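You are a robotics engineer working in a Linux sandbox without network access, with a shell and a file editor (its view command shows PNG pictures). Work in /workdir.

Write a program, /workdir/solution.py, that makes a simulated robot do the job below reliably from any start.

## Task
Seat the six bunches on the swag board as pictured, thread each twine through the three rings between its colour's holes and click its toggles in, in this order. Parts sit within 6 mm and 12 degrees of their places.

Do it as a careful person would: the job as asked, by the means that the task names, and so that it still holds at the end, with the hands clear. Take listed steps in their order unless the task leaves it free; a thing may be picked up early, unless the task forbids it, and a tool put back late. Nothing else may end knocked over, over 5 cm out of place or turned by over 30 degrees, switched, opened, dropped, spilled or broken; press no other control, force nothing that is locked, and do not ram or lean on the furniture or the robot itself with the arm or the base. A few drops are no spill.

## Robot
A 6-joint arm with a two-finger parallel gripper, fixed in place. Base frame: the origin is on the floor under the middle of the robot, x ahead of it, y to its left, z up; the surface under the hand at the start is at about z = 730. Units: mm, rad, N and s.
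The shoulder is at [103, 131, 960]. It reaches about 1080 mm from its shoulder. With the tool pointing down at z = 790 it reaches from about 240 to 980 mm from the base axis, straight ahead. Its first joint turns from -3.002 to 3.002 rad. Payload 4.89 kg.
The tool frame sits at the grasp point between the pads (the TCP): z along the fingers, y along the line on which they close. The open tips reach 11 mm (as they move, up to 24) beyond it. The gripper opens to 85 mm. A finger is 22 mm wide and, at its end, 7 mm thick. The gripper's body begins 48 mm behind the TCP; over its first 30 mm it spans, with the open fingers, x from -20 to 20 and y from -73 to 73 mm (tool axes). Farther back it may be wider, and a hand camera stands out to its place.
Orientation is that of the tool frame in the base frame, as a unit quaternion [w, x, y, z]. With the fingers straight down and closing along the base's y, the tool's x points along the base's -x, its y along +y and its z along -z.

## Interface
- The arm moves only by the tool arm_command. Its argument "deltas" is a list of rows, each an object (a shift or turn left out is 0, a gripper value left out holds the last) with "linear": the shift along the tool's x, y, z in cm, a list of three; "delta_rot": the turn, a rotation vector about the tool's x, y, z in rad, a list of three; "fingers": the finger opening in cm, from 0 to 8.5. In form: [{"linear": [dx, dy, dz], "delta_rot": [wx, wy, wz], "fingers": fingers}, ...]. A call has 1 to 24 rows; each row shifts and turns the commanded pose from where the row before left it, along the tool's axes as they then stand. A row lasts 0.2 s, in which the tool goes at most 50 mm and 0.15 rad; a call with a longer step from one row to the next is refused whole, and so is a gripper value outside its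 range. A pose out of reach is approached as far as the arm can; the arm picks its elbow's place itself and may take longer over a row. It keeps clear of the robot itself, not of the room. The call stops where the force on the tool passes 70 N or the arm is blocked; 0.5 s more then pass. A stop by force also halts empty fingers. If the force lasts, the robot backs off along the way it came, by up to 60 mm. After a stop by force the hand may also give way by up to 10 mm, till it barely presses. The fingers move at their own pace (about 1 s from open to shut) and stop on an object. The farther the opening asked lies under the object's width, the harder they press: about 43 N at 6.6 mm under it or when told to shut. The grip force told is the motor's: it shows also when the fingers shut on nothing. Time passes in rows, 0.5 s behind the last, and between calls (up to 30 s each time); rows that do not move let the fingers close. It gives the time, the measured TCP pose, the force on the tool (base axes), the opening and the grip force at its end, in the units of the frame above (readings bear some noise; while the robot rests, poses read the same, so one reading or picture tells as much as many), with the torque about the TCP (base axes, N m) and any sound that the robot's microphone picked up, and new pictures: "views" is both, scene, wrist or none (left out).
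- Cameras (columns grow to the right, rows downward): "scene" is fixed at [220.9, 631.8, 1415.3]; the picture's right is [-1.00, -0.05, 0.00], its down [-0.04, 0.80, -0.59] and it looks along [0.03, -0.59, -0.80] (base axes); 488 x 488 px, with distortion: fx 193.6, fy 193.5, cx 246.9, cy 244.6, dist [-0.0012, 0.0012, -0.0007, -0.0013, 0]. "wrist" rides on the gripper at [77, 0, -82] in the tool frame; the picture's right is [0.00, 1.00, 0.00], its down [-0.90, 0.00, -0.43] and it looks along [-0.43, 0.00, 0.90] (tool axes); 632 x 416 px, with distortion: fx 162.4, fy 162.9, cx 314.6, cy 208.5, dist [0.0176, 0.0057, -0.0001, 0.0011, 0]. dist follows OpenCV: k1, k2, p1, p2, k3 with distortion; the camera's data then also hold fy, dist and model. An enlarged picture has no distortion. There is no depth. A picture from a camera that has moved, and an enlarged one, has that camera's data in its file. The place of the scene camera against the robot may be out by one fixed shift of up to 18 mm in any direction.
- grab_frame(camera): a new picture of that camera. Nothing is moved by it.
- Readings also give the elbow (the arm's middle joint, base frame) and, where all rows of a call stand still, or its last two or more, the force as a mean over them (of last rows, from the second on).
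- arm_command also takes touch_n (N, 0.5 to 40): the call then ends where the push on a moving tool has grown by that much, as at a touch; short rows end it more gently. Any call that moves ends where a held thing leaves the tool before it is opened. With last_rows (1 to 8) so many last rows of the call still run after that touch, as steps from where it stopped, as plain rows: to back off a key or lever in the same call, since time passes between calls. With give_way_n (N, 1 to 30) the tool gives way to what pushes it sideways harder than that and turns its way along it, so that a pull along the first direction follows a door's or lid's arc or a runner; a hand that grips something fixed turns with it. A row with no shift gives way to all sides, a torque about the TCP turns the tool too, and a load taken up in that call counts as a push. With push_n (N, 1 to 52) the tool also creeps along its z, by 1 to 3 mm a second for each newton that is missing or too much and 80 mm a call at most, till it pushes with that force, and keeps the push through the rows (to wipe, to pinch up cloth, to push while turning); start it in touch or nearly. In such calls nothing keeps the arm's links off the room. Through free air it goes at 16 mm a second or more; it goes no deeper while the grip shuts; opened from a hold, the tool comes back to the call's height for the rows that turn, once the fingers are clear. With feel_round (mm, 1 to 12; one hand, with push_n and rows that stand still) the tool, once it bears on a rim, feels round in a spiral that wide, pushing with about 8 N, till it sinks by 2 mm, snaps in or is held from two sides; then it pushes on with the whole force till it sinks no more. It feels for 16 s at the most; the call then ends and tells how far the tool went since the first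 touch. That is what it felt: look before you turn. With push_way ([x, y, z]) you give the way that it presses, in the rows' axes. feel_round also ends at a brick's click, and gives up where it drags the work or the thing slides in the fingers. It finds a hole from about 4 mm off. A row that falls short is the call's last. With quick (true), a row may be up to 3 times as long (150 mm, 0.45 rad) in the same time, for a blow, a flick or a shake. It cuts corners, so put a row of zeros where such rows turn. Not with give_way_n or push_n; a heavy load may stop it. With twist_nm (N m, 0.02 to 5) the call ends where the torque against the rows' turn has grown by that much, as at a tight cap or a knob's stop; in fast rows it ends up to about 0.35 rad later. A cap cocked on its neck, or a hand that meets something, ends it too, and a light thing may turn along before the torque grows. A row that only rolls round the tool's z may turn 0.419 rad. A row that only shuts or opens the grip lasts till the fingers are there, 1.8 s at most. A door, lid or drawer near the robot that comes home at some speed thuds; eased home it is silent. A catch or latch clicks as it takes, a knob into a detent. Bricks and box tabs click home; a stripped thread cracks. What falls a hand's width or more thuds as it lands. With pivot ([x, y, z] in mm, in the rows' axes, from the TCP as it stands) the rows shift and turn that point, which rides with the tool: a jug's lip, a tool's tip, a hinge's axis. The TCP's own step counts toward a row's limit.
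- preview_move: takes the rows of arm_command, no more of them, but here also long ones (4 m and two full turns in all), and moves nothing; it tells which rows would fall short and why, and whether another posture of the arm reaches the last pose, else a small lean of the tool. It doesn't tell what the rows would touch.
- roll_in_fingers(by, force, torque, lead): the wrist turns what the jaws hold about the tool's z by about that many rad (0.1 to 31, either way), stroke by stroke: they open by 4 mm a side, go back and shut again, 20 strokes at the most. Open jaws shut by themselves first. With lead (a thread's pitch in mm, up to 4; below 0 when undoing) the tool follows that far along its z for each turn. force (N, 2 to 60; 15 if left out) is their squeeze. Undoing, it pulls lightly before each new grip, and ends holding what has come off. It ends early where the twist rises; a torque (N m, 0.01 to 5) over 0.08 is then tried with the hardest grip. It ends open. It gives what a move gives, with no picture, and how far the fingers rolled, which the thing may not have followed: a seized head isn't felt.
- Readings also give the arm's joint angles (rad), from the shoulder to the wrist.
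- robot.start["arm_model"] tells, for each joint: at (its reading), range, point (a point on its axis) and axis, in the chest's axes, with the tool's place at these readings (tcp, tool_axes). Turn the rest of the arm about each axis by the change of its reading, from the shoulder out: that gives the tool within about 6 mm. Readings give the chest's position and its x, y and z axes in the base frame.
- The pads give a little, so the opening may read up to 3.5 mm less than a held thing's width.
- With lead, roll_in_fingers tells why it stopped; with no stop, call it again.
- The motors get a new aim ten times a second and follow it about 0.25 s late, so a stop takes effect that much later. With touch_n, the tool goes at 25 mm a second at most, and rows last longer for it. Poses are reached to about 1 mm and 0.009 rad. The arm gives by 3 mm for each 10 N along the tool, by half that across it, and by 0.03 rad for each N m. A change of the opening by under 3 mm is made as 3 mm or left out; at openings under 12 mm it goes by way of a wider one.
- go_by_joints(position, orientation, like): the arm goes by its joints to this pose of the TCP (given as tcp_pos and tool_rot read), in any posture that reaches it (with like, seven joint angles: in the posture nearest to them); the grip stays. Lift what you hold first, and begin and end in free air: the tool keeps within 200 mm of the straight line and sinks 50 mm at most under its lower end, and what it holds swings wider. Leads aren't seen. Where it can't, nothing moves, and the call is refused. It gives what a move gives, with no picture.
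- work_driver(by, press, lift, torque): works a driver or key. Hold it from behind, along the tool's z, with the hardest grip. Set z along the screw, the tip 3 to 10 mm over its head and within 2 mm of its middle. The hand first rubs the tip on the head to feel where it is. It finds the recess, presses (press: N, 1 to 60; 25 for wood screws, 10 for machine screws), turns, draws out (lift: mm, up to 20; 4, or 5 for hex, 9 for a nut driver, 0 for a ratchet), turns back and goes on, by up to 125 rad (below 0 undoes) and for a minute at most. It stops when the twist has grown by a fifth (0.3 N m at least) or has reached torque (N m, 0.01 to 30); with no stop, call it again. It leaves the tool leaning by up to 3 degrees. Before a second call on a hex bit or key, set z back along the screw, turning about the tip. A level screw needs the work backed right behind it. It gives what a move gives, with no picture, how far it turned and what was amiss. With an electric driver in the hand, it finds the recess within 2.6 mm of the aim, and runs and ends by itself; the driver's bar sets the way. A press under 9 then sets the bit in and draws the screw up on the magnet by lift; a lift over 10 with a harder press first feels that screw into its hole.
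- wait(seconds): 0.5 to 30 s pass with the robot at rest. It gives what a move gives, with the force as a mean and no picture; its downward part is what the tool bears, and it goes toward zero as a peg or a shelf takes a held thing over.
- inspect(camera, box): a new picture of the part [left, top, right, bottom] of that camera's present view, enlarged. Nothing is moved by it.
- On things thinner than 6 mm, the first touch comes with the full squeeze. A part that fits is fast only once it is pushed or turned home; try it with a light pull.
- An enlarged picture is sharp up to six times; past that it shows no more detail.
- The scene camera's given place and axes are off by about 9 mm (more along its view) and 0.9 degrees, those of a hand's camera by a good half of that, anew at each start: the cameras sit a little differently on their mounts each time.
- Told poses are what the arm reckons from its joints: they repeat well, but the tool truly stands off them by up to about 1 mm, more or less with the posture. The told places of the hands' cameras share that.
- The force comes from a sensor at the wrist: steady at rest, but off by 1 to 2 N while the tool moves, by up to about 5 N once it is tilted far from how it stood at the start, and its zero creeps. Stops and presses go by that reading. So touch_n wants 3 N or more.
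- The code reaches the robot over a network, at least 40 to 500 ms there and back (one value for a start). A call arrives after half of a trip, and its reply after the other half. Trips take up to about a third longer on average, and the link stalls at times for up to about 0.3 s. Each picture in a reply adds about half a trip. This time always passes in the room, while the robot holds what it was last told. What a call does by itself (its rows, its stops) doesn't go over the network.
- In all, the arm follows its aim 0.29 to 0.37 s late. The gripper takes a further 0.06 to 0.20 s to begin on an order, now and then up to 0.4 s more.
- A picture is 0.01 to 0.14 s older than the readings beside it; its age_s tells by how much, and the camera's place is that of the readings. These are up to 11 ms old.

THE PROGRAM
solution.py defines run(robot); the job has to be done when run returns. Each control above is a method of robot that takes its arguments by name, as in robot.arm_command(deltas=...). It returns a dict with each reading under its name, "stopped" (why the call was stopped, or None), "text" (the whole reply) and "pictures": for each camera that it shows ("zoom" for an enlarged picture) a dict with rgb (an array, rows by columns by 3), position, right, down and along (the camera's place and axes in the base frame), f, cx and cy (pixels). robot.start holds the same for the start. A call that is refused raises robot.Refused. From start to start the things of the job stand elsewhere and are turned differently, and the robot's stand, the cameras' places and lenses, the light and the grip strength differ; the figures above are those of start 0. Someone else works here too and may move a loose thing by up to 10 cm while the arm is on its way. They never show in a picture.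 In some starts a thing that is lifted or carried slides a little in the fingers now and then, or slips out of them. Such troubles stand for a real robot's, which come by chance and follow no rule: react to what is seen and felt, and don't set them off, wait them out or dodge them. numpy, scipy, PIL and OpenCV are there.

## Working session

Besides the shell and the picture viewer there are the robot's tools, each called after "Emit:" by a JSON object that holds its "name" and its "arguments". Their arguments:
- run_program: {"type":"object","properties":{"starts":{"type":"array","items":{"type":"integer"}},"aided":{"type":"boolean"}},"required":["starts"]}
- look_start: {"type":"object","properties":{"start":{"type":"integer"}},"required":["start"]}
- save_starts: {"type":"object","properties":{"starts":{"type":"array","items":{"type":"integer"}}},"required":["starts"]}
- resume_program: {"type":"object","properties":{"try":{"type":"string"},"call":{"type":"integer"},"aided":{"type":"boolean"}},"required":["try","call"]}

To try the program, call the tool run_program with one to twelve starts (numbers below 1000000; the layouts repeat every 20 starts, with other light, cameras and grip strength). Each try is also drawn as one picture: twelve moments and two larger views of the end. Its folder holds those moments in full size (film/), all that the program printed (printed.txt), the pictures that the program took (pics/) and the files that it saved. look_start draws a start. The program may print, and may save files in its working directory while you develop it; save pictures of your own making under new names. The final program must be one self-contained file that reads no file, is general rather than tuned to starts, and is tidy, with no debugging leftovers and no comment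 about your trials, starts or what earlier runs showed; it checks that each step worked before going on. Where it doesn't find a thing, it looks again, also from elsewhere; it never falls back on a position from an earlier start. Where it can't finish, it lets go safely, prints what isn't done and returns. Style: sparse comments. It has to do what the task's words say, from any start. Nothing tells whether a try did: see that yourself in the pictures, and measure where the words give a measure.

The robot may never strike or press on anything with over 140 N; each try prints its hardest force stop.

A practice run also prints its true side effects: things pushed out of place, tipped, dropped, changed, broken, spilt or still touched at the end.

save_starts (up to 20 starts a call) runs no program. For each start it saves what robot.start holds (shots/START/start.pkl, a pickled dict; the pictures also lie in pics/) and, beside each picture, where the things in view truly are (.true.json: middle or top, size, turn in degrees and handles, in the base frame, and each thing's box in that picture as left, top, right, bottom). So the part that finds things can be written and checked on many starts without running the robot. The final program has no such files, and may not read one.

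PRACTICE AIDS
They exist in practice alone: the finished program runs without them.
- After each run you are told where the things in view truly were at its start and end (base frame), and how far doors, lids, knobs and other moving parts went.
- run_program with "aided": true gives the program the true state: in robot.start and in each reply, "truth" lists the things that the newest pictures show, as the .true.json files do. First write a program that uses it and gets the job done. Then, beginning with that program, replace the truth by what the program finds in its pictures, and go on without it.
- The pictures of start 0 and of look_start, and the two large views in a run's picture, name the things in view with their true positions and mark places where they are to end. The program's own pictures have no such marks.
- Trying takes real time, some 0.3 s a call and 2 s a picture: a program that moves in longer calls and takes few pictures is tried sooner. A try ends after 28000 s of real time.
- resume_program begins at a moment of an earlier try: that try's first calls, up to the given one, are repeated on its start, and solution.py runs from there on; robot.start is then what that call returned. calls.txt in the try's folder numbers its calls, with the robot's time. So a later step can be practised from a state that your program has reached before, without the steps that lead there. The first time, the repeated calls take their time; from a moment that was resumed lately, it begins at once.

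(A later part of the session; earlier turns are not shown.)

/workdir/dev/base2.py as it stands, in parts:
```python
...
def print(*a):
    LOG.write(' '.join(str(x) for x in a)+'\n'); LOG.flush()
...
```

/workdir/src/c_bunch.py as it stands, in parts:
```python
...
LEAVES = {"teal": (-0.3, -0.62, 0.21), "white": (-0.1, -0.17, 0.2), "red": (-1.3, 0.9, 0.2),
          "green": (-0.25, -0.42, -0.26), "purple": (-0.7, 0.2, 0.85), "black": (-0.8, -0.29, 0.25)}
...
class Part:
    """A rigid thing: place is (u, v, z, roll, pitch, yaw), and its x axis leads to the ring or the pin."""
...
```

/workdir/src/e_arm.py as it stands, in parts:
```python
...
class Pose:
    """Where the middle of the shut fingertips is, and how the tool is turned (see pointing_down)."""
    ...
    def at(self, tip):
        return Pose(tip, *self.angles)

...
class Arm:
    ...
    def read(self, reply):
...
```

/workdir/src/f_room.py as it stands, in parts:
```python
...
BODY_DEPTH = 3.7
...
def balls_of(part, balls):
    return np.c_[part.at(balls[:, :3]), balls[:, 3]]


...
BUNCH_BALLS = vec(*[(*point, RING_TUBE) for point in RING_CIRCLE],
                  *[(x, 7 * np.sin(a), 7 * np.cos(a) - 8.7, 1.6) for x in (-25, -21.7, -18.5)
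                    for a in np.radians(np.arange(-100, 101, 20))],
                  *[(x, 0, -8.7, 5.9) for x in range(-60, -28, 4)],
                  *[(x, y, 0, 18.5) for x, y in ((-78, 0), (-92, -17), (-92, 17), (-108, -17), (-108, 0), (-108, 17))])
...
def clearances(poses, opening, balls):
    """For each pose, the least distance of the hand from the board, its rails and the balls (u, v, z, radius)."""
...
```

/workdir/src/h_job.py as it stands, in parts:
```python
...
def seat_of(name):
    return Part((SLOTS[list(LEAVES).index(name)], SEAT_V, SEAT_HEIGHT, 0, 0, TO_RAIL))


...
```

```bash
cd /workdir && cat src/a_core.py src/e_arm.py src/f_room.py
```

```text
"""Seat six bunches on the swag board, thread both twines and click their toggles in.

Work is done in the board's frame, in mm: u along the board toward the blue end,
v toward the rail with the holes, z up from the board's face.
"""
from functools import cached_property
from itertools import product

import cv2
import numpy as np
from scipy import ndimage
from scipy.optimize import least_squares
from scipy.spatial.transform import Rotation

BOARD_HALF = (410.0, 180.0)
BOARD_THICKNESS = 11.0
TABLE_HEIGHT = 730.0
RAIL_TOP = 16.0
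RAIL_EDGE = 141.4
# Boxes as (u0, u1, v0, v1, top): the rail with the holes, the rail with the notches.
RAILS = ((-380.0, 380.0, RAIL_EDGE, 174.0, RAIL_TOP), (-320.0, 320.0, 90.0, 100.0, 13.0))
HOLE_V = 158.0
HOLES = (("red", -345.0), ("red", -28.0), ("blue", 28.0), ("blue", 345.0))
DISC_RADIUS = 12.4
SLOTS = (-275.0, -185.0, -95.0, 95.0, 185.0, 275.0)
SEAT_V = 128.0
RING_RADIUS, RING_TUBE, RING_HEIGHT = 15.5, 2.6, 18.2

TIP = 24.0
FINGER_HALF_WIDTH, FINGER_THICKNESS = 11.0, 7.0
CAMERA_IN_TOOL = np.array([77.0, 0.0, -82.0])
UP = np.array([0.0, 0.0, 1.0])
SIX_WAYS = np.vstack([np.eye(3), -np.eye(3)])


class Failed(Exception):
    pass


def vec(*values):
    return np.array(values, float)


def unit(v):
    return v / np.linalg.norm(v)


def turn(rotvec):
    return cv2.Rodrigues(np.asarray(rotvec, float))[0]


def rotvec_of(matrix):
    return Rotation.from_matrix(matrix).as_rotvec()


def rot_x(angle):
    return turn((angle, 0, 0))


def rot_y(angle):
    return turn((0, angle, 0))


def rot_z(angle):
    return turn((0, 0, angle))


def wrap(angle):
    return (angle + np.pi) % (2 * np.pi) - np.pi


def heading(direction):
    return float(np.arctan2(direction[1], direction[0]))


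def level(yaw):
    return vec(np.cos(yaw), np.sin(yaw), 0)


def pointing_down(yaw, tilt=0.0, roll=0.0):
    """Tool axes with the camera's side toward yaw; a positive tilt swings the tips to that side."""
    return rot_z(yaw) @ np.diag([1.0, -1.0, -1.0]) @ rot_x(roll) @ rot_y(tilt)


class Frame:
    """A level frame within the robot's base frame."""

    def __init__(self, origin=(0, 0, 0), yaw=0.0):
        self.origin, self.yaw, self.axes = np.array(origin, float), yaw, rot_z(yaw)

    def from_base(self, points):
        return (np.asarray(points, float) - self.origin) @ self.axes

    def to_base(self, points):
        return np.asarray(points, float) @ self.axes.T + self.origin


class View:
    """A picture with its camera's pose in a frame, corrected by the camera's mounting error."""

    def __init__(self, picture, frame, mount=np.zeros(6), hand=()):
        self.picture, self.rgb, self.hand = picture, picture["rgb"], hand
        told = np.array([picture["right"], picture["down"], picture["along"]], float).T
        left, _, right = np.linalg.svd(told)
        told = left @ right
        self.eye = frame.from_base(picture["position"] + told @ mount[:3])
        self.axes = frame.axes.T @ told @ turn(mount[3:])
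        self.f = picture["f"]
        self.centre = vec(picture["cx"], picture["cy"])
        self.dist = picture.get("dist")

    def project(self, points):
        local = (np.asarray(points, float) - self.eye) @ self.axes
        flat = local[..., :2] / np.maximum(local[..., 2:], 1e-3)
        if self.dist is not None:
            r2 = np.minimum((flat ** 2).sum(-1, keepdims=True), 9.0)
            flat = flat * (1 + self.dist[0] * r2 + self.dist[1] * r2 ** 2)
        return self.centre + self.f * flat

    def rays(self, pixels):
        flat = (np.asarray(pixels, float) - self.centre) / self.f
        return np.concatenate([flat, np.ones_like(flat[..., :1])], -1) @ self.axes.T

    def on_level(self, pixels, z):
        rays = self.rays(pixels)
        return self.eye + rays * (z - self.eye[2]) / rays[..., 2:]

    def shows(self, pixels, margin=1):
        height, width = self.rgb.shape[:2]
        x, y = pixels[..., 0], pixels[..., 1]
        return (x >= margin) & (y >= margin) & (x < width - 1 - margin) & (y < height - 1 - margin)

    def scale_at(self, point):
        """Pixels to the millimetre."""
        return self.f / max((point - self.eye) @ self.axes[:, 2], 1.0)

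    @cached_property
    def logs(self):
        return np.log(cv2.GaussianBlur(self.rgb.astype(np.float32), (0, 0), 0.9) + 6)

    @cached_property
    def tones(self):
        """Brightness, red over green and blue over green, as logarithms relative to the board's wood."""
        red, green, blue = np.moveaxis(self.logs, -1, 0)
        tones = np.dstack([green, red - green, blue - green])
        pixels = self.project(level_grid((-400, -175), (400, 135), 4, 0))
        seen = self.sample(tones, pixels)[self.shows(pixels) & (self.sample(self.free, pixels) > 0.5)]
        wood = seen[(seen[:, 2] < -0.12) & (seen[:, 1] > 0) & (seen[:, 1] < 0.33)]
        return tones - np.float32(np.median(wood, 0) if len(wood) > 50 else (5.1, 0.15, -0.32))

    @cached_property
    def free(self):
        """1 where the hand does not hide the scene."""
        return 1 - self.covered_by(self.hand)

    def covered_by(self, solids):
        mask = np.zeros(self.rgb.shape[:2], np.uint8)
        for corners in solids:
            cv2.fillConvexPoly(mask, cv2.convexHull(np.int32(np.round(np.clip(self.project(corners), -9999, 9999)))), 1)
        return np.float32(mask)

    @cached_property
    def edges(self):
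        """Thin edges as (cos, sin) of twice their normal's angle, weighted by how distinct they are."""
        red, green, blue = np.moveaxis(cv2.GaussianBlur(self.logs, (0, 0), 0.8), -1, 0)
        layers = np.dstack([0.3 * red + 0.5 * green + 0.2 * blue, 2 * (red - green), 1.5 * (green - blue)])
        dx, dy = cv2.Sobel(layers, -1, 1, 0) / 8, cv2.Sobel(layers, -1, 0, 1) / 8
        xx, yy, xy = (dx * dx).sum(-1), (dy * dy).sum(-1), (dx * dy).sum(-1)
        size, angle = np.sqrt(xx + yy), 0.5 * np.arctan2(2 * xy, xx - yy)
        pixels = np.stack(np.meshgrid(np.arange(size.shape[1]), np.arange(size.shape[0])), -1)
        across = np.stack([np.cos(angle), np.sin(angle)], -1)
        crest = (size >= self.sample(size, pixels + across)) & (size >= self.sample(size, pixels - across))
        weight = crest * size ** 2 / (size ** 2 + (1.5 * np.median(size) + 0.006) ** 2)
        weight *= cv2.erode(self.free, np.ones((5, 5)))
        return np.float32(np.dstack([weight * np.cos(2 * angle), weight * np.sin(2 * angle)]))

    def sample(self, image, pixels):
        flat = np.clip(pixels.reshape(-1, 2), -9, 9999).astype(np.float32)
        padded = np.pad(flat, ((0, -len(flat) % 1024), (0, 0))).reshape(-1, 1024, 2)
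        values = cv2.remap(image, padded, None, cv2.INTER_LINEAR, borderMode=cv2.BORDER_REPLICATE)
        return values.reshape(-1, *image.shape[2:])[:len(flat)].reshape(pixels.shape[:-1] + image.shape[2:])


def floor_under(points):
    """The height of the board's face or, beside it, of the table."""
    return np.where((np.abs(points[..., :2]) < BOARD_HALF).all(-1), 0.0, -BOARD_THICKNESS)


def box_corners(xs, ys, zs):
    return vec(*[(x, y, z) for x in xs for y in ys for z in zs])


def level_grid(low, high, cell, z):
    x, y = np.meshgrid(np.arange(low[0], high[0], cell), np.arange(low[1], high[1], cell))
    return np.stack([x, y, np.full_like(x, z, dtype=float)], -1)


# ---------------------------------------------------------------- the arm

WRIST_LENGTH, WRIST_ASIDE, WRIST_LINK = 242.0, 134.0, 100.0
TWIST_LIMIT = 3.0
FOREARM_HEIGHT = 92.0


class Pose:
    """Where the middle of the shut fingertips is, and how the tool is turned (see pointing_down)."""

    def __init__(self, tip, yaw, tilt=0.0, roll=0.0):
        self.tip, self.angles = np.array(tip, float), vec(yaw, tilt, roll)
        self.axes = pointing_down(yaw, tilt, roll)
        self.tcp = self.tip - TIP * self.axes[:, 2]

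    @classmethod
    def of(cls, tip, axes):
        yaw = heading(np.cross(UP, axes[:, 1]))
        rest = pointing_down(yaw).T @ axes
        return cls(tip, yaw, np.arctan2(rest[0, 2], rest[0, 0]), np.arctan2(rest[2, 1], rest[1, 1]))

    @classmethod
    def viewing(cls, target, distance, yaw, slant=0.0, tilt=0.0, roll=0.0):
        """The camera is that far from the target; a positive slant puts it toward the fingers in the picture."""
        axes = pointing_down(yaw, tilt, roll)
        eye = target - distance * axes @ vec(-np.sin(slant), 0, np.cos(slant))
        return cls(eye + axes @ (TIP * UP - CAMERA_IN_TOOL), yaw, tilt, roll)

    def at(self, tip):
        return Pose(tip, *self.angles)

    def shifted(self, shift):
        return self.at(self.tip + shift)

    def at_height(self, z):
        return self.at(vec(self.tip[0], self.tip[1], z))

    def at_least(self, z):
        return self.at_height(max(self.tip[2], z))

    def is_near(self, other):
        return np.linalg.norm(self.tip - other.tip) < 1.5 and np.abs(self.axes - other.axes).max() < 0.03

    def to_tool(self, points):
        return (points - self.tip) @ self.axes

    def from_tool(self, points):
        return self.tip + points @ self.axes.T

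    def hand(self, opening):
        """The gripper as convex solids."""
        gap, solids = opening / 2, []
        for side in (-1, 1):
            pad = box_corners((-11.3, 11.3), (gap - 0.3, gap + 7.5), (0.3, -38))
            back = np.vstack([box_corners((-9, 9), (gap + 5, gap + 13), (-10,)),
                              box_corners((-14, 14), (gap + 3, gap + 22), (-40,))])
            links = np.vstack([box_corners((-20, 20), (gap - 1, gap + 36), (-36,)),
                               box_corners((-22, 22), (0, 75), (-85,))])
            solids += [self.from_tool(part * vec(1, side, 1)) for part in (pad, back, links)]
        return solids


class Arm:
    def __init__(self, robot):
        self.robot, self.frame, self.mount = robot, Frame(), np.zeros(6)
        self.lens = robot.start["pictures"]["wrist"]
        self.shoulder = np.array(robot.start["arm_model"]["point"][0], float)
        self.snaps = 0
        self.read(robot.start)
        self.aim = self.pose

    def read(self, reply):
        self.reply = reply
        w, x, y, z = reply["tool_rot"]
        axes = self.frame.axes.T @ Rotation.from_quat([x, y, z, w]).as_matrix()
        self.pose = Pose.of(self.frame.from_base(reply["tcp_pos"]) + TIP * axes[:, 2], axes)
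        self.force = np.array(reply["force"]) @ self.frame.axes
        self.opening = reply["opening"]
        self.snaps += any(line.startswith("heard") and "snap" in line for line in reply["text"].splitlines())
        return reply

    def use_frame(self, frame):
        tip, (yaw, tilt, roll) = self.frame.to_base(self.aim.tip), self.aim.angles
        self.aim = Pose(frame.from_base(tip), yaw + self.frame.yaw - frame.yaw, tilt, roll)
        self.frame = frame
        self.read(self.reply)

    def wrist(self, pose):
        """The middle of the wrist, and the direction from there to the forearm's end."""
        middle = pose.tcp - WRIST_LENGTH * pose.axes[:, 2]
        x, y, _ = middle - self.frame.from_base(self.shoulder)
        pan = np.arctan2(y, x) - np.arcsin(min(WRIST_ASIDE / np.hypot(x, y), 1))
        return middle, unit(np.cross(vec(-np.sin(pan), np.cos(pan), 0), pose.axes[:, 2]))

    def twist(self, pose):
        """How far the last joint is from the middle of its range."""
        inward = self.wrist(pose)[1] @ pose.axes
        return float(np.arctan2(inward[1], inward[0]))

    def in_range(self, pose):
        twist = self.twist(pose)
        return Pose(pose.tip, pose.angles[0] - twist + np.clip(twist, -TWIST_LIMIT, TWIST_LIMIT), *pose.angles[1:])

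    def can(self, *goals):
        """Whether the arm can go through the goals with its forearm well above the work."""
        if any(middle[2] + WRIST_LINK * inward[2] < FOREARM_HEIGHT for middle, inward in map(self.wrist, goals)):
            return False
        rows = self.rows(self.route(goals, 250.0, 0.55))
        return len(rows) <= 24 and "short" not in self.robot.preview_move(deltas=rows)["text"]

    def path(self, start, goal, step, turn_step):
        change = goal.angles - start.angles
        twisted = self.twist(goal) - self.twist(start)
        change[0] = twisted + wrap(change[0] - twisted)
        way = np.linalg.norm(goal.tip - start.tip) + TIP * np.abs(change[1:]).sum()
        way += TIP * abs(change[0]) * max(np.abs(start.angles[1:]).sum(), np.abs(goal.angles[1:]).sum())
        count = int(np.ceil(max(way / step, np.abs(change).sum() / turn_step, 1)))
        return [Pose(start.tip + (goal.tip - start.tip) * share, *(start.angles + change * share))
                for share in np.arange(1, count + 1) / count]

    def route(self, goals, step, turn_step):
        poses = [self.aim]
        for goal in goals:
            poses += self.path(poses[-1], goal, step, turn_step)
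        return poses

    @staticmethod
    def rows(poses):
        return [{"linear": ((b.tcp - a.tcp) @ a.axes / 10).tolist(), "delta_rot": rotvec_of(a.axes.T @ b.axes).tolist()}
                for a, b in zip(poses, poses[1:])]

    def move(self, *goals, step=40.0, turn_step=0.14, fingers=None, **options):
        """Go through the goals; True if the tool got there without being stopped."""
        poses = self.route(goals, step, turn_step)
        rows = self.rows(poses) + ([] if options else [{}])
        if fingers is not None:
            rows[0]["fingers"] = fingers / 10
        for first in range(0, len(rows), 24):
            reply = self.read(self.robot.arm_command(deltas=rows[first:first + 24], **options))
            aim = poses[min(first + 24, len(poses) - 1)]
            off, tilted = self.pose.tip - aim.tip, rotvec_of(self.pose.axes @ aim.axes.T)
            if reply["stopped"] or np.linalg.norm(off) > 3.5 or np.linalg.norm(tilted) > 0.04:
                pressing = not reply["stopped"] and np.linalg.norm(self.force) > 7
                self.aim = aim if pressing else self.pose
                return False
        self.aim = Pose.of(aim.tip + 0.5 * off, turn(0.3 * tilted) @ aim.axes)
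        return True

    def feel_round(self, way):
        """Push that way and feel round in a spiral till the held thing sinks in."""
        self.read(self.robot.arm_command(deltas=[{}], push_n=8, feel_round=5, push_way=(way @ self.aim.axes).tolist()))
        self.aim = self.pose

    def set_fingers(self, opening):
        self.read(self.robot.arm_command(deltas=[{"fingers": opening / 10}]))
        return self.opening

    def camera(self):
        """A view without a picture, for where the hand camera now stands."""
        start = self.robot.start
        w, x, y, z = start["tool_rot"]
        change = self.frame.axes @ self.pose.axes @ Rotation.from_quat([x, y, z, w]).as_matrix().T
        moved = {name: change @ self.lens[name] for name in ("right", "down", "along")}
        moved["position"] = self.frame.to_base(self.pose.tcp) + change @ (self.lens["position"] - start["tcp_pos"])
        return View({**self.lens, **moved}, self.frame, self.mount)

    def look(self, points=None, margin=0.0):
        """The hand camera's picture, enlarged to the given points and a margin round them."""
        if points is None:
            return self.view_of(self.robot.grab_frame(camera="wrist")["pictures"]["wrist"])
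        points = np.atleast_2d(points)
        pixels = self.camera().project(np.vstack([points + margin * side for side in SIX_WAYS]))
        size = np.array(self.lens["rgb"].shape[1::-1], float)
        low, high = np.clip(pixels.min(0), 0, size), np.clip(pixels.max(0), 0, size)
        half = size / 2 * np.clip(((high - low) / size).max(), 1 / 6, 1)
        middle = np.clip((low + high) / 2, half, size - half)
        box = [int(round(value)) for value in (*(middle - half), *(middle + half))]
        return self.view_of(self.robot.inspect(camera="wrist", box=box)["pictures"]["zoom"])

    def view_of(self, picture):
        return View(picture, self.frame, self.mount, self.pose.hand(self.opening))


# ---------------------------------------------------------------- room for the hand

# Each finger as boxes: half width, thickness, and from where to where behind its tip.
FINGER_BOXES = vec((11, 6.6, 0, 38), (9.5, 12, 5.8, 21), (9.5, 13.4, 8.5, 21), (13.5, 19, 21, 30),
                   (14, 25, 30, 40), (19.5, 33, 40, 55), (20, 45, 55, 70))
# The gripper's body, the wrist and the camera, as (low, high) corners about the fingertips.
BODY_BOXES = vec(((-20, -68, -102), (20, 68, -70)), ((-42, -45, -300), (42, 45, -102)),
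                 ((45, -40, -130), (100, 40, -92)))
# Fingertips that reach less far below a toggle's axis may ride up over its facets.
BODY_DEPTH = 3.7
BLOCKS = (*RAILS, (-BOARD_HALF[0], BOARD_HALF[0], -BOARD_HALF[1], BOARD_HALF[1], 0.0))


def hand_boxes(opening):
    gap = opening / 2
    finger = vec(*[((-half, gap, -far), (half, gap + thick, -near)) for half, thick, near, far in FINGER_BOXES])
    return np.vstack([finger, np.sort(finger * vec(1, -1, 1), axis=1), BODY_BOXES])


def box_distance(points, low, high):
    beyond = np.maximum(low - points, points - high)
    return np.sqrt((np.maximum(beyond, 0) ** 2).sum(-1)) + np.minimum(beyond.max(-1), 0)


def ground_distance(points):
    """How far points are from the table, the board and its rails."""
    blocks = [box_distance(points, vec(u0, v0, -50), vec(u1, v1, top)) for u0, u1, v0, v1, top in BLOCKS]
    return np.min([points[..., 2] + BOARD_THICKNESS, *blocks], axis=0)


def edge_balls():
    edges = []
    for u0, u1, v0, v1, top in BLOCKS:
        edges += [(u, v, top, 0) for u in np.arange(u0, u1, 2.0) for v in (v0, v1)]
        edges += [(u, v, top, 0) for v in np.arange(v0, v1, 2.0) for u in (u0, u1)]
    return vec(*edges)


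def balls_of(part, balls):
    return np.c_[part.at(balls[:, :3]), balls[:, 3]]


EDGE_BALLS = edge_balls()
BUNCH_BALLS = vec(*[(*point, RING_TUBE) for point in RING_CIRCLE],
                  *[(x, 7 * np.sin(a), 7 * np.cos(a) - 8.7, 1.6) for x in (-25, -21.7, -18.5)
                    for a in np.radians(np.arange(-100, 101, 20))],
                  *[(x, 0, -8.7, 5.9) for x in range(-60, -28, 4)],
                  *[(x, y, 0, 18.5) for x, y in ((-78, 0), (-92, -17), (-92, 17), (-108, -17), (-108, 0), (-108, 17))])
TOGGLE_BALLS = vec(*[(x, 0, 0, TOGGLE_RIDGE) for x in range(-10, 20, 4)])
PIN_BALLS = vec(*[(x, 0, 0, PIN_RADIUS) for x in (16, 19, 22)])
TOGGLE_SKIN = np.c_[prism(*[(x, TOGGLE_RIDGE) for x in np.linspace(SHOULDER, FACE, 7)], (FACE, 5.0)), np.zeros(48)]


def clearances(poses, opening, balls):
    """For each pose, the least distance of the hand from the board, its rails and the balls (u, v, z, radius)."""
    tips, axes = np.float32([pose.tip for pose in poses]), np.float32([pose.axes for pose in poses])
    balls = np.vstack([EDGE_BALLS, balls])
    apart = np.linalg.norm(balls[:, :3] - tips.mean(0), axis=1)
    boxes = np.float32(hand_boxes(opening))
    corners = np.vstack([box_corners(*box.T) for box in boxes])
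    least = ground_distance(tips[:, None] + corners @ axes.transpose(0, 2, 1)).min(1)
    spread = np.linalg.norm(tips - tips.mean(0), axis=1).max()
    for low, high in boxes:
        near = np.float32(balls[apart - balls[:, 3] < np.linalg.norm(np.maximum(-low, high)) + spread + 5])
        if len(near):
            local = (near[:, :3] - tips[:, None]) @ axes
            least = np.minimum(least, (box_distance(local, low, high) - near[:, 3]).min(1))
    return least


class Hold:
    """How a part sits between the fingers: its middle in the tool, and the tool's tilt when it is level."""

    def __init__(self, pose, part):
        self.offset = pose.to_tool(part.middle) * vec(1, 0, 1)
        axis = part.axis @ pose.axes
        self.sign = 1 if axis[0] > 0 else -1
        self.lean = np.arctan2(self.sign * axis[2], self.sign * axis[0])

    def pose(self, middle, yaw, pitch=0.0):
        pose = Pose((0, 0, 0), yaw + np.pi * (self.sign < 0), self.lean + self.sign * pitch)
        return pose.at(middle - pose.axes @ self.offset)

    def part(self, pose):
        axis = pose.axes @ (self.sign * vec(np.cos(self.lean), 0, np.sin(self.lean)))
        yaw = pose.angles[0] + np.pi * (self.sign < 0)
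        level = rot_z(yaw).T @ axis
        if abs(level[1]) > 0.05:
            return Part((*pose.from_tool(self.offset), 0, np.arcsin(axis[2]), heading(axis)))
        return Part((*pose.from_tool(self.offset), 0, np.arctan2(level[2], level[0]), yaw))


def toggle_grips(toggle, by_pin, balls):
    """Ways to take a toggle by its pin or its body, best first, each as (merit, clearance, pose, opening)."""
    first, last = (FACE, PIN_END) if by_pin else (SHOULDER, FACE)
    line = toggle.at([(x, 0, 0) for x in np.linspace(first + 0.5, last - 0.5, 20)])
    stations = FACE + FINGER_HALF_WIDTH + vec(1.5, 3, 4.5) if by_pin else vec(-14, -8, 2, 12, 18)
    poses, merits = [], []
    for roll in np.radians(np.arange(-32, 33, 8)):
        for slant in np.radians((-36, -24, -12, 0, 12, 24, 36)):
            axes = spin(roll, toggle.pitch, toggle.yaw) @ np.diag([1.0, -1.0, -1.0]) @ rot_y(slant)
            if axes[2, 2] > -0.78:
                continue
            for station in stations:
                overhang = np.sign(station - (first + last) / 2) * (by_pin or abs(station) > 5)
                edge = station - FINGER_HALF_WIDTH * overhang
                for depth in (1.0, 2.5, 4.0, 6.0):
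                    pose = Pose.of(toggle.at((edge, 0, 0)) + axes @ vec(station - edge, 0, depth), axes)
                    local = pose.to_tool(line)
                    held = np.clip(np.minimum(-local[:, 2], FINGER_HALF_WIDTH - np.abs(local[:, 0])), 0, 3)
                    length = held.mean() / 3 * (last - first)
                    if length > 4:
                        poses.append(pose)
                        shallow = 0 if by_pin else max(BODY_DEPTH - depth, 0)
                        merits.append(0.35 * min(length, 7) + 3 * axes[2, 2] ** 2 - 3 - shallow)
    opening = 12.0 if by_pin else 20.0
    room = clearances(poses, opening, np.vstack([balls, balls_of(toggle, TOGGLE_SKIN)]) if by_pin else balls)
    return sorted(((merit + min(gap, 2.5), gap, pose, opening) for merit, gap, pose in zip(merits, room, poses)),
                  key=lambda grip: -grip[0])


def open_space(point, balls):
    """How far a point is from the balls and, seen from above, from the rails."""
    rails = [box_distance(point[:2], vec(u0, v0), vec(u1, v1)) for u0, u1, v0, v1, _ in RAILS]
    return min(*rails, *(np.linalg.norm(balls[:, :3] - point, axis=1) - balls[:, 3]))


def toggle_pushes(toggle, balls):
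    """Short level pushes on a toggle with the shut fingertips, each as (merit, first pose, last pose)."""
    faces = ((0, FINGER_HALF_WIDTH, 4.5), (np.pi / 2, FINGER_THICKNESS, 8.5))
    starts, ends, gains = [], [], []
    for (along, radius), yaw, length in product(((-8, TOGGLE_RIDGE), (9, TOGGLE_RIDGE), (22, PIN_RADIUS)),
                                                np.radians(np.arange(0, 360, 30)), (10, 16)):
        point, way, across = toggle.at((along, 0, 0)), level(yaw), level(yaw + np.pi / 2)
        gain = open_space(point + (length - 4) * way, balls) - open_space(point, balls)
        for (turned, ahead, wide), aside, rise in product(faces, (0, -1, 1), (-0.7, 0, 0.5)):
            tip = point - (radius + ahead + 2) * way + aside * wide * across + rise * radius * UP
            starts.append(Pose(tip, yaw + turned))
            ends.append(starts[-1].shifted(length * way))
            gains.append(gain - 0.7 * abs(aside) - 4 * rise)
    own = balls_of(toggle, np.vstack([TOGGLE_SKIN, PIN_BALLS]))
    gaps = np.minimum(clearances(starts, 0, np.vstack([balls, own])), clearances(ends, 0, balls))
    return list(zip(vec(*gains) + 10 * np.minimum(gaps, 0.8), starts, ends))
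```

```bash
cd /workdir && sed -n 225,330p src/h_job.py; cat dev/t_diag.py; cat dev/sm; cat dev/e12.py
```

```text
            self.seat(max(room, key=room.get))

    # ------------------------------------------------------------ the toggles

    def toggle_spots_in(self, views, hole, z=TOGGLE_FLAT):
        colour, rings = HOLES[hole][0], self.rings
        others = [part.middle for other, part in self.toggles.items() if other != hole and HOLES[other][0] == colour]
        return [spot for view in views for spot in toggle_spots(view, colour, rings, z)
                if (np.abs(spot[:2]) < vec(*BOARD_HALF) + 70).all() and all(apart(spot, other) > 20 for other in others)
                and all(apart(spot, bunch.at(LEAF_OFFSET)) > 45 for bunch in rings)]

    def measure_toggle(self, hole, near, yaw):
        for _ in range(3):
            first = self.look_at(near, yaw, -48, 42)
            spot = min(self.toggle_spots_in([first], hole, near[2]), key=lambda spot: apart(spot, near), default=None)
            if spot is None:
                return None
            if apart(spot, near) < 20:
                views = [first, self.look_at(spot, yaw, 48, 42)]
                toggle = toggle_at_spot(views, HOLES[hole][0], self.rings, spot)
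                if toggle.score > 0.72:
                    return toggle
                spot, yaw = (toggle.middle if toggle.score > 0.4 else spot), yaw + 0.6
            near = spot
        return None

    def toggle_candidates(self, hole):
        near = self.toggles[hole].middle
        yield near
        yield from sorted(self.toggle_spots_in([self.look_at(near, TO_RAIL, 30, 140, 220.0)], hole),
                          key=lambda spot: apart(spot, near))[:2]
        for shift in (0.0, 60.0):
            self.survey(shift)
            yield from sorted(self.toggle_spots_in(self.overview, hole), key=lambda spot: apart(spot, near))[:3]

    def find_toggle(self, hole):
        yaw = self.toggles[hole].yaw
        for spot in self.toggle_candidates(hole):
            toggle = self.measure_toggle(hole, spot, yaw)
            if toggle:
                self.toggles[hole] = toggle
                return toggle
        raise Failed(f"a {HOLES[hole][0]} toggle was not found")

    def find_twine(self, colour):
        """Tell its two toggles apart: the one nearer to the rings will lead."""
        lead, tail, _ = TWINES[colour]
        for attempt in range(4):
            spots = self.toggle_spots_in(self.overview, lead)
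            spots = [spot for i, spot in enumerate(spots) if all(apart(spot, other) > 20 for other in spots[:i])]
            if len(spots) >= 2:
                for hole, spot in zip((lead, tail), sorted(spots[:2], key=lambda spot: abs(spot[0]))):
                    self.toggles[hole] = Part((*spot, 0, 0, -TO_RAIL))
                return
            self.survey(30.0 * attempt)
        raise Failed(f"the {colour} twine was not found")

    def take_toggle(self, hole, toggle, grip, part="body", opening=21.0):
        def still_there(view):
            return ToggleMatch([view], HOLES[hole][0], self.rings, toggle.middle).quality(toggle.place) > 0.3
        return self.take(toggle, grip, opening, GRIP_WIDTHS[part], still_there)

    def let_toggle_go(self, hole, hold):
        self.toggles[hole] = hold.part(self.arm.pose)
        self.release(max(self.arm.opening + 4.5, 12))

    def best_grip(self, hole, toggle, parts, least_gap):
        """The best grip on one of those parts of a toggle that the arm can reach, as (pose, part, opening), or None."""
        balls = self.obstacles(hole)
        grips = [(*grip, part) for part in parts for grip in
                 toggle_grips(end_for_end(toggle) if part == "twine" else toggle, part != "body", balls)[:6]]
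        for _, gap, pose, opening, part in sorted(grips, key=lambda grip: -grip[0]):
            if gap > least_gap and self.can_reach(pose):
                return pose, part, opening
        return None

    def landings(self, hole, u):
        """Where a toggle may be laid near u, each as (spot, heading), the best first."""
        side, rail = side_of(hole), vec(u, HOLE_V - 1.5, RAIL_TOP)
        if abs(u) > SLOTS[-1]:
            return [(vec(side * (SLOTS[-1] + 80), v, 0), TO_RAIL + side * turned)
                    for v, turned in ((60, 0.9), (10, 0.4), (60, 1.5))]
        if abs(u) > SLOTS[3]:
            return [(rail, TO_RAIL + side * turned) for turned in (np.pi / 2, 1.9)]
        places = [(rail, TO_RAIL + side * 0.6), (rail, TO_RAIL + side * np.pi / 2),
                  (vec(side * 12, 50, 0), TO_RAIL + side * 0.3), (vec(0, 50, 0), TO_RAIL - side * 1.0)]
        laid = [Part((*(spot + TOGGLE_FLAT * UP), 0, 0, yaw)) for spot, yaw in places]
        return [places[i] for i in np.argsort([self.steep_grip(hole, part) is None for part in laid], kind="stable")]

    def way_down(self, hole, hold, spot, yaw):
        """Poses that bring a held toggle down on the level surface at a spot, with the least drop."""
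        pitches = np.radians(np.arange(-32, 33, 4))
        lifts = 0.4 + (np.c_[-np.sin(pitches), np.cos(pitches)] @ TOGGLE_SECTIONS.T).max(1)
        poses = [hold.pose(spot + lift * UP, yaw, pitch) for lift, pitch in zip(lifts, pitches)]
        extra = np.maximum(1.2 - clearances(poses, self.arm.opening + 5, self.obstacles(hole)), 0)
        best = np.argmin(lifts + extra)
        down = self.arm.in_range(poses[best].shifted(extra[best] * UP))
        height = max(down.tip[2] + 9, self.arm.aim.tip[2], 52 * (apart(down.tip, self.arm.aim.tip) > 60))
        return [self.arm.aim.at_height(height), down.at_height(height), down.shifted(9 * UP), down]

    def lay(self, hole, hold, u):
        arm = self.arm
        ways = [self.way_down(hole, hold, *landing) for landing in self.landings(hole, u)]
        *way, down = next((way for way in ways if arm.can(*way)), ways[-1])
        self.carry(*way, step=12)
        if arm.opening > 2:
exec(open('/workdir/dev/data.py').read())
balls=np.vstack([balls_of(seat_of(n),BUNCH_BALLS) for n in LEAVES])
for u,v,y in ((-153,127,-50),(-153,123,-50),(-140,125,-40),(-140,122,-60),(-140,120,-70),(-140,120,-30),(-140,116,50),(-140,116,40)):
    t=Part((u,v,6.5,0,0,np.radians(y))); t0=time.time()
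    print(u,v,y,[(n,round(g[0][1],1),round(max(x[1] for x in g),1)) for n,g in (('body',toggle_grips(t,False,balls)),('pin',toggle_grips(t,True,balls)),('tw',toggle_grips(end_for_end(t),True,balls)))],round(time.time()-t0,1))
    for m,a,b in sorted(toggle_pushes(t,balls),key=lambda p:-p[0])[:2]: print('     ',round(m,1),a.tip,b.tip-a.tip,np.degrees(a.angles))
#!/bin/bash
# sm RUNNO : one-line summary per start
for d in /workdir/runs/$1_start*; do f=$d/log.txt
echo "$(basename $d): $(grep -E '^(DONE|FAILED|CRASH)' $f) | seats $(grep -c '>> .* place_bunch' $f) feed $(grep -c '>> .* feed' $f) draw $(grep -c '>> .* draw' $f) fetch $(grep -c '>> .* fetch' $f) tow $(grep -c '>> .* tow' $f) roll $(grep -c '>> .* roll_over' $f) line $(grep -c '>> .* line_up' $f) ins $(grep -c '>> .* insert' $f) press $(grep -c '>> .* press_home' $f) snap $(grep -c 'snap' $f) miss $(grep -c 'take = None' $f) drop $(grep -c ^DROP $f) lost $(grep -c -E 'STOP.*(left|slip|lost)' $f) short $(grep -c 'STOP None' $f) cannot $(grep -c CANNOT $f) $(grep -o 'cpu [0-9]*' $f)"
done
@guarded
def run(robot):
    import json
    name,mode,who,seated,guess=json.load(open('/workdir/dev/args.json'))
    job=resumed(robot,*frame_of(name))
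    job.seated=set(seated); job.bunches={n:seat_of(n) for n in seated}
    if mode=='seat':
        job.bunches[who]=Part((*guess,0,0,TO_RAIL)); job.seat(who)
    if mode=='thread':
        lead=TWINES[who][0]; job.toggles[lead]=Part((*guess,0,0,np.pi)); job.find_twine=lambda c:None; job.seat=lambda n:None
        job.thread(who)
    if mode=='plug':
        for h,g in zip(who,guess): job.toggles[h]=Part((*g,0,0,TO_RAIL))
        for h in who: job.plug(h)
    job.survey(); log('END',things())
```

```bash
cd /workdir && sed -n 328,420p src/h_job.py; grep -E '^[^#]|STOP' runs/036_start41/log.txt | dev/f | grep -n -E 'roll_over|line_up|nudge|tow' | head -60
```

```text
        *way, down = next((way for way in ways if arm.can(*way)), ways[-1])
        self.carry(*way, step=12)
        if arm.opening > 2:
            self.carry(down if apart(arm.aim.tip, down.tip) < 4 else arm.aim.at_height(down.tip[2]), step=4, touch_n=4)
        self.let_toggle_go(hole, hold)

    def tow(self, hole, toggle, length):
        """Draw a toggle backward by its twine; False if there is no room to take that."""
        grip = self.best_grip(hole, toggle, ["twine"], -0.5)
        hold = grip and self.take_toggle(hole, toggle, *grip)
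        if hold:
            back = vec(-np.sign(toggle.axis[0]) * length, 0, 0.7)
            back[1] = np.clip(CHANNEL_MIDDLE - toggle.at((REAR, 0, 0))[1], -0.2 * length, 0.2 * length)
            self.carry(self.arm.aim.shifted(back), step=3, touch_n=6)
            self.let_toggle_go(hole, hold)
        return grip is not None

    def roll_over(self, hole, toggle, point):
        """Roll a toggle away from the nearer rail by one facet, with the slanted fingertips on its upper edge."""
        arm, balls = self.arm, self.obstacles(hole)
        out = np.sign(point[1] - CHANNEL_MIDDLE)
        wall, top = (RAILS[0][2], RAILS[0][4]) if out > 0 else (RAILS[1][3], RAILS[1][4])
        edge = point + vec(0, out * TOGGLE_RIDGE / 2 / max(abs(toggle.axis[0]), 0.5), TOGGLE_FLAT)
        for tilt in np.radians((-28, 55, 45)):
            slope = -tilt % (np.pi / 2)
            across = vec(0, out * np.cos(slope), -np.sin(slope))
            corner = edge + across * min(6.0, (vec(edge[0], wall, top) - edge) @ across - 0.9)
            pose = Pose(corner, TO_RAIL, out * tilt)
            poses = [pose.shifted(vec(aside, 0, 0) + FINGER_HALF_WIDTH * np.sign(out * tilt) * pose.axes[:, 0])
                     for aside in (0, -4, 4, -8, 8)]
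            pose = next((pose for pose, gap in zip(poses, clearances(poses, 0, balls)) if gap > 0.4), None)
            if pose and self.can_reach(pose):
                self.go(pose.shifted(9 * UP), fingers=0)
                arm.move(pose.shifted(-3 * UP), step=2, touch_n=3)
                arm.move(arm.aim.shifted(vec(0, -12.5 * out, -0.8)), step=1.5, touch_n=15)
                arm.move(arm.aim.at_height(56), step=8)
                return True
        return False

    def line_up(self, hole, toggle):
        """Close the fingers on a toggle's upper facets, to bring it to the middle between the rails."""
        arm = self.arm
        pose = min((Pose((toggle.at((2.5, 0, 0))[0], CHANNEL_MIDDLE, 10.7), yaw) for yaw in (0, np.pi)),
                   key=lambda pose: abs(arm.twist(pose)))
        if clearances([pose], 26, self.obstacles(hole))[0] < 0.3:
            return False
        self.go(pose.at_height(22), fingers=26)
        arm.move(pose, step=3, touch_n=4)
        arm.set_fingers(9.5)
        self.release(18)
        return True

    def make_room(self, hole, toggle):
        """Shift a toggle that the fingers cannot take where it lies; False if there is no way to."""
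        if RAILS[1][3] < toggle.middle[1] < RAILS[0][2]:
            for ring in self.bunches.values():
                ahead = (ring.middle[0] - toggle.middle[0]) * np.sign(toggle.axis[0])
                wanted = 8 if ahead < 5 else 44
                if -12 < ahead < wanted - 2 and self.tow(hole, toggle, wanted - ahead):
                    return True
            ends = toggle.at([(x, 0, 0) for x in (-7, 12)])
            off = np.abs(ends[:, 1] - CHANNEL_MIDDLE)
            point = 0.2 * ends[off.argmin()] + 0.8 * ends[off.argmax()] if abs(toggle.axis[1]) > 0.15 else ends.mean(0)
            if off.max() > 6.5 and self.roll_over(hole, toggle, point):
                return True
            if off.max() > 1.5 and self.line_up(hole, toggle):
                return True
        return self.tow(hole, toggle, 20)

    def nudge(self, hole, toggle):
        """Push a toggle a little toward open space, each time in a somewhat different way."""
        arm = self.arm
        pushes = sorted(toggle_pushes(toggle, self.obstacles(hole)), key=lambda push: self.random.normal(-push[0], 0.7))
        for _, start, end in pushes[:10]:
            flip = np.pi * (abs(arm.twist(start)) > np.pi / 2)
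            start, end = (Pose(pose.tip, pose.angles[0] + flip) for pose in (start, end))
            if self.can_reach(start) and self.go(start.shifted(15 * UP).at_least(40), fingers=0):
                if arm.move(start, step=4, touch_n=3):
                    arm.move(end, step=1.5, touch_n=8)
                    arm.move(arm.aim.shifted(0.2 * (start.tip - end.tip)), step=2)
                arm.move(arm.aim.at_height(56), step=8)
                return

    def take_somehow(self, hole, toggle, choices):
        """Take a toggle by the first choice of parts that there is room for, or else make room; its hold or None."""
        self.vain_tries = self.vain_tries + 1 if apart(toggle.middle, self.last_tried) < 4 else 0
        self.last_tried = toggle.middle
        for gap in ((CLEAR, BRUSHING), (CLEAR, BRUSHING), (BRUSHING,), ())[self.vain_tries % 4]:
            for parts in choices:
                if grip := self.best_grip(hole, toggle, parts, gap):
                    return self.take_toggle(hole, toggle, *grip)
            if gap == CLEAR and self.make_room(hole, toggle):
                return None
90:>> #230 tow 1 [-271.2 126.1 11.9] r-19 p-19.6 y6.8 s0.96 12.56
95:>> #243 tow 1 [-270.3 126.9 10.9] r-7 p-17.7 y13.7 s0.98 13.47
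113:>> #315 roll_over 1 [-162.7 129.8 6.5] r0 p0.0 y-1.3 s0.93 [-160.2 129.7 6.5]
123:>> #343 roll_over 1 [-153.1 127. 6.5] r0 p0.0 y-49.7 s0.98 [-155.2 129.4 6.5]
127:>> #352 roll_over 1 [-153.3 126.4 6.5] r0 p0.0 y-50.1 s0.97 [-155.4 128.8 6.5]
131:>> #361 nudge 1 [-152.7 123.1 6.5] r0 p0.0 y-50.2 s0.96
135:>> #369 nudge 1 [-153.1 123.4 6.5] r0 p0.0 y-51.4 s0.97
139:>> #377 roll_over 1 [-153.2 122.9 6.5] r0 p0.0 y-50.3 s0.95 [-155.2 125.4 6.5]
143:>> #386 roll_over 1 [-153.1 120.8 6.5] r0 p0.0 y-50.9 s0.97 [-147.9 114.4 6.5]
148:>> #395 roll_over 1 [-153.6 127.5 6.5] r0 p0.0 y-47.4 s0.96 [-155.8 129.8 6.5]
152:>> #404 roll_over 1 [-152.8 125.5 6.5] r0 p0.0 y-47.6 s0.96 [-155. 127.8 6.5]
156:>> #413 roll_over 1 [-152.1 119.9 6.5] r0 p0.0 y-46.0 s0.97 [-146.4 114. 6.5]
160:>> #422 roll_over 1 [-153.1 128.3 6.5] r0 p0.0 y-40.7 s0.96 [-155.5 130.4 6.5]
164:>> #431 roll_over 1 [-153. 127.8 6.5] r0 p0.0 y-41.5 s0.96 [-155.4 129.9 6.5]
168:>> #440 nudge 1 [-152.5 125.8 6.5] r0 p0.0 y-39.7 s0.95
171:>> #450 roll_over 1 [-157.5 126.5 6.5] r0 p0.0 y-52.3 s0.97 [-159.5 129. 6.5]
175:>> #459 roll_over 1 [-157.4 121.9 6.5] r0 p0.0 y-52.9 s0.97 [-152.4 115.4 6.5]
180:>> #468 roll_over 1 [-157.2 127. 6.5] r0 p0.0 y-50.6 s0.97 [-159.2 129.5 6.5]
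184:>> #477 roll_over 1 [-156.9 122.6 6.5] r0 p0.0 y-51.1 s0.96 [-151.8 116.2 6.5]
189:>> #486 roll_over 1 [-157.2 127.3 6.5] r0 p0.0 y-47.6 s0.97 [-159.3 129.7 6.5]
193:>> #495 roll_over 1 [-156.7 125.9 6.5] r0 p0.0 y-47.8 s0.97 [-158.8 128.3 6.5]
197:>> #504 roll_over 1 [-156. 120.4 6.5] r0 p0.0 y-47.7 s0.96 [-150.5 114.3 6.5]
201:>> #513 roll_over 1 [-156.5 127.7 6.5] r0 p0.0 y-44.0 s0.97 [-158.8 129.9 6.5]
205:>> #522 roll_over 1 [-156. 125.9 6.5] r0 p0.0 y-43.6 s0.97 [-158.3 128.1 6.5]
209:>> #531 roll_over 1 [-155.2 118.7 6.5] r0 p0.0 y-42.9 s0.96 [-149.2 113.1 6.5]
213:>> #540 roll_over 1 [-157. 127.2 6.5] r0 p0.0 y-38.3 s0.98 [-159.5 129.2 6.5]
217:>> #549 line_up 1 [-154.4 121.8 6.5] r0 p0.0 y-30.5 s0.96
220:>> #558 line_up 1 [-155.2 120.2 6.5] r0 p0.0 y-16.2 s0.95
235:>> #602 tow 1 [-131.5 128.4 6.5] r0 p0.0 y-6.0 s0.94 8.24
236:>> #602 roll_over 1 [-131.5 128.4 6.5] r0 p0.0 y-6.0 s0.94 [-129. 128.1 6.5]
240:>> #611 tow 1 [-131.9 120.8 6.5] r0 p0.0 y-6.2 s0.92 7.81
245:>> #625 line_up 1 [-138.9 119.7 6.5] r0 p0.0 y-7.2 s0.92
248:>> #634 tow 1 [-138.3 120.1 6.5] r0 p0.0 y-2.5 s0.92 20
263:>> #678 tow 1 [-84.2 127.8 10.2] r5 p-13.8 y-16.2 s0.98 19.55
```

```bash
cd /workdir && awk '/>> #361 nudge/,/>> #377 roll_over/' runs/036_start41/log.txt | cut -c1-170 | head -50; cat dev/res.py | head -40; grep -n -E "^(REAR|SHOULDER|FACE|PIN_END|TOGGLE_)" src/d_toggle.py; sed -n 340,346p runs/036_start41/calls.txt | cut -c1-150; grep -E '>> #3(43|15)' runs/036_start41/log.txt; grep -m3 -i seat runs/036_start41/log.txt
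```

```text
>> #361 nudge 1 [-152.7  123.1    6.5] r0 p0.0 y-50.2 s0.96
#363 move [-126.4  120.7   40. ] [360.   0.   0.] err [ 0.  -0.1 -0.2] F [-0.9 -0.1  1. ] o 0.0  599.7
#364 move [-126.4  120.7    1.2] [360.   0.   0.] err [ 0.4 -0.1  4.9] F [-0.5 -0.5  0.2] o 0.0 STOP stopped in row 10: the force on the tool changed by as much as was as
#365 move [-126.   120.5   56. ] [-0.  0.  0.] err [-0.7 -0.2 -0. ] F [-0.8 -0.4  0. ] o 0.0  605.0
#366 move [-226.6  136.8   66. ] [310.   0.   0.] err [ 0.  -0.2  0.1] F [ 0.2 -0.5  0.7] o 25.9  607.7
#367 look v106 work/g/thread/find_toggle/g/measure_toggle/look_at
#368 move [-152.6  199.2   66. ] [310.   0.   0.] err [-1.1 -0.2  1. ] F [-0.9 -0.6  0.5] o 25.9  609.6
#369 look v107 work/g/thread/find_toggle/g/measure_toggle/look_at
<< #369 measure_toggle = [-153.1  123.4    6.5] r0 p0.0 y-51.4 s0.97 | red toggle err [-0.2  0.6  0.5] 39 90
>> #369 fetch 1 [-153.1  123.4    6.5] r0 p0.0 y-51.4 s0.97 -141.84
>> #369 nudge 1 [-153.1  123.4    6.5] r0 p0.0 y-51.4 s0.97
#371 move [-127.   120.8   40. ] [360.   0.   0.] err [ 0.4  0.4 -0.3] F [-0.4 -0.8  1.1] o 0.0  617.6
#372 move [-127.   120.8    1.2] [360.   0.   0.] err [0.8 0.5 4.5] F [-0.5  0.2  0.6] o 0.0 STOP stopped in row 10: the force on the tool changed by as much as was ask 6
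#373 move [-126.2  121.3   56. ] [ 0. -0.  0.] err [-0.5 -0.4 -0. ] F [-0.9 -0.4  0. ] o 0.0  622.9
#374 move [-226.7  138.6   66. ] [309.   0.   0.] err [-0.7 -0.2  0.1] F [-0.  -0.4  0.8] o 25.9  625.5
#375 look v108 work/g/thread/find_toggle/g/measure_toggle/look_at
#376 move [-151.4  199.1   66. ] [309.   0.   0.] err [-0.2 -0.   0.3] F [-0.9 -0.6  0.4] o 25.9  627.5
#377 look v109 work/g/thread/find_toggle/g/measure_toggle/look_at
<< #377 measure_toggle = [-153.2  122.9    6.5] r0 p0.0 y-50.3 s0.95 | red toggle err [-0.2  0.2  0.5] 39 90
>> #377 fetch 1 [-153.2  122.9    6.5] r0 p0.0 y-50.3 s0.95 -141.84
<< #377 best_grip = None
>> #377 roll_over 1 [-153.2  122.9    6.5] r0 p0.0 y-50.3 s0.95 [-155.2  125.4    6.5]
def resumed(robot, origin, yaw, mount):
    job=Job(_Proxy(robot)); a=job.arm
    a.use_frame(Frame(origin,np.radians(yaw))); a.mount=vec(*mount)
    job.bunches={n:seat_of(n) for n in LEAVES}; job.seated=set(LEAVES)
    return job
S3=([494.87,-25.53,741.3],90.0185,[2.9661,0.0979,-3.1292,0.0052,0.0059,0.0101])
def guarded(f):
    def run(robot):
        try: f(robot); log('DONE')
        except Failed as e: log('FAILED',e); print('FAILED',e)
        except Exception: log('CRASH',traceback.format_exc()); print('CRASH')
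    return run
def frame_of(run):
    import ast
    l=[x for x in open(f'/workdir/runs/{run}/log.txt') if x.startswith('FRAME')][0]
    o=ast.literal_eval(l[l.index('['):l.index(']')+1]); r=l[l.index(']')+1:]
    return o,float(r.split()[0]),ast.literal_eval(r[r.index('['):r.index(']')+1])
4:REAR, SHOULDER, FACE, PIN_END = -16.0, -9.7, 14.6, 25.0
5:TOGGLE_FLAT, TOGGLE_RIDGE, PIN_RADIUS = 6.5, 7.5, 3.0
13:TOGGLE_BODY = prism((REAR, 4.0), (SHOULDER, TOGGLE_RIDGE), (FACE, TOGGLE_RIDGE))
14:TOGGLE_PIN = prism((FACE, 3.2), (PIN_END, 3.2))
340 543.5 s arm_command
341 543.6 s inspect
342 545.3 s arm_command
343 545.5 s inspect
344 548.4 s preview_move
345 552.7 s arm_command
346 554.7 s arm_command
>> #315 fetch 1 [-162.7  129.8    6.5] r0 p0.0 y-1.3 s0.93 -141.84
>> #315 roll_over 1 [-162.7  129.8    6.5] r0 p0.0 y-1.3 s0.93 [-160.2  129.7    6.5]
>> #343 fetch 1 [-153.1  127.     6.5] r0 p0.0 y-49.7 s0.98 -141.84
>> #343 roll_over 1 [-153.1  127.     6.5] r0 p0.0 y-49.7 s0.98 [-155.2  129.4    6.5]
#17 look v009 work/seat_all/g/survey
#19 look v010 work/seat_all/g/survey
>> #19 seat teal
```

```bash
cd /workdir && cat > dev/t_skew.py <<'EOF'
exec(open('/workdir/dev/data.py').read())
balls=np.vstack([balls_of(seat_of(n),BUNCH_BALLS) for n in LEAVES])
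for u,v,y in ((-153,127,-50),(-153,123,-50),(-140,125,-40),(-140,122,-60),(-140,120,-30),(-140,120,-35),(-140,116,50),(-140,116,40),(-156,118.7,-43)):
    t=Part((u,v,6.5,0,0,np.radians(y)))
    out=[]
    for skew,op in ((0.2,22),(0.3,23),(0.3,24),(0.4,26),(0.5,28)):
        xs=range(-6,13,1)
        poses=[Pose(t.at((x,0,-BODY_DEPTH)),t.yaw+skew*np.sign(t.axis[0]*t.axis[1])) for x in xs]
        g=clearances(poses,op,balls); out.append((skew,op,xs[g.argmax()],round(float(g.max()),1)))
    print(u,v,y,out)
EOF
python3 dev/t_skew.py; grep -n "def lying_flat" -A4 src/*.py
```

```text
-153 127 -50 [(0.2, 22, 8, 0.5), (0.3, 23, 11, 0.2), (0.3, 24, 11, -0.0), (0.4, 26, 12, -1.0), (0.5, 28, 12, -2.5)]
-153 123 -50 [(0.2, 22, 4, -0.7), (0.3, 23, 6, -0.4), (0.3, 24, 6, -0.5), (0.4, 26, 9, -0.7), (0.5, 28, 12, -1.0)]
-140 125 -40 [(0.2, 22, 7, -1.7), (0.3, 23, 6, -1.2), (0.3, 24, 6, -1.5), (0.4, 26, 4, -1.5), (0.5, 28, 2, -1.1)]
-140 122 -60 [(0.2, 22, 1, 2.8), (0.3, 23, -1, 2.8), (0.3, 24, 0, 2.8), (0.4, 26, 0, 2.8), (0.5, 28, 0, 2.8)]
-140 120 -30 [(0.2, 22, 0, -3.5), (0.3, 23, 0, -2.9), (0.3, 24, 0, -3.3), (0.4, 26, -1, -2.6), (0.5, 28, -1, -1.7)]
-140 120 -35 [(0.2, 22, 0, -2.7), (0.3, 23, 0, -1.9), (0.3, 24, 0, -2.2), (0.4, 26, -1, -1.5), (0.5, 28, -1, -0.1)]
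-140 116 50 [(0.2, 22, 6, 0.6), (0.3, 23, 5, 1.0), (0.3, 24, 5, 0.7), (0.4, 26, 2, 0.7), (0.5, 28, 0, 1.2)]
-140 116 40 [(0.2, 22, 7, -1.7), (0.3, 23, 7, -1.0), (0.3, 24, 7, -1.2), (0.4, 26, 7, 0.0), (0.5, 28, 5, -0.1)]
-156 118.7 -43 [(0.2, 22, 0, -2.8), (0.3, 23, 3, -3.3), (0.3, 24, 3, -3.5), (0.4, 26, 5, -3.7), (0.5, 28, 7, -3.7)]
src/d_toggle.py:137:def lying_flat(toggle):
src/d_toggle.py-138-    """The toggle set square on the board or on the rail, or None if it does not lie so."""
src/d_toggle.py-139-    for floor in (floor_under(toggle.middle), RAIL_TOP):
src/d_toggle.py-140-        if abs(toggle.middle[2] - floor - TOGGLE_FLAT - 0.5) < 3.0 and abs(toggle.pitch) < 0.14:
src/d_toggle.py-141-            return Part((*toggle.middle[:2], floor + TOGGLE_FLAT, 0, 0, toggle.yaw), toggle.score)
```

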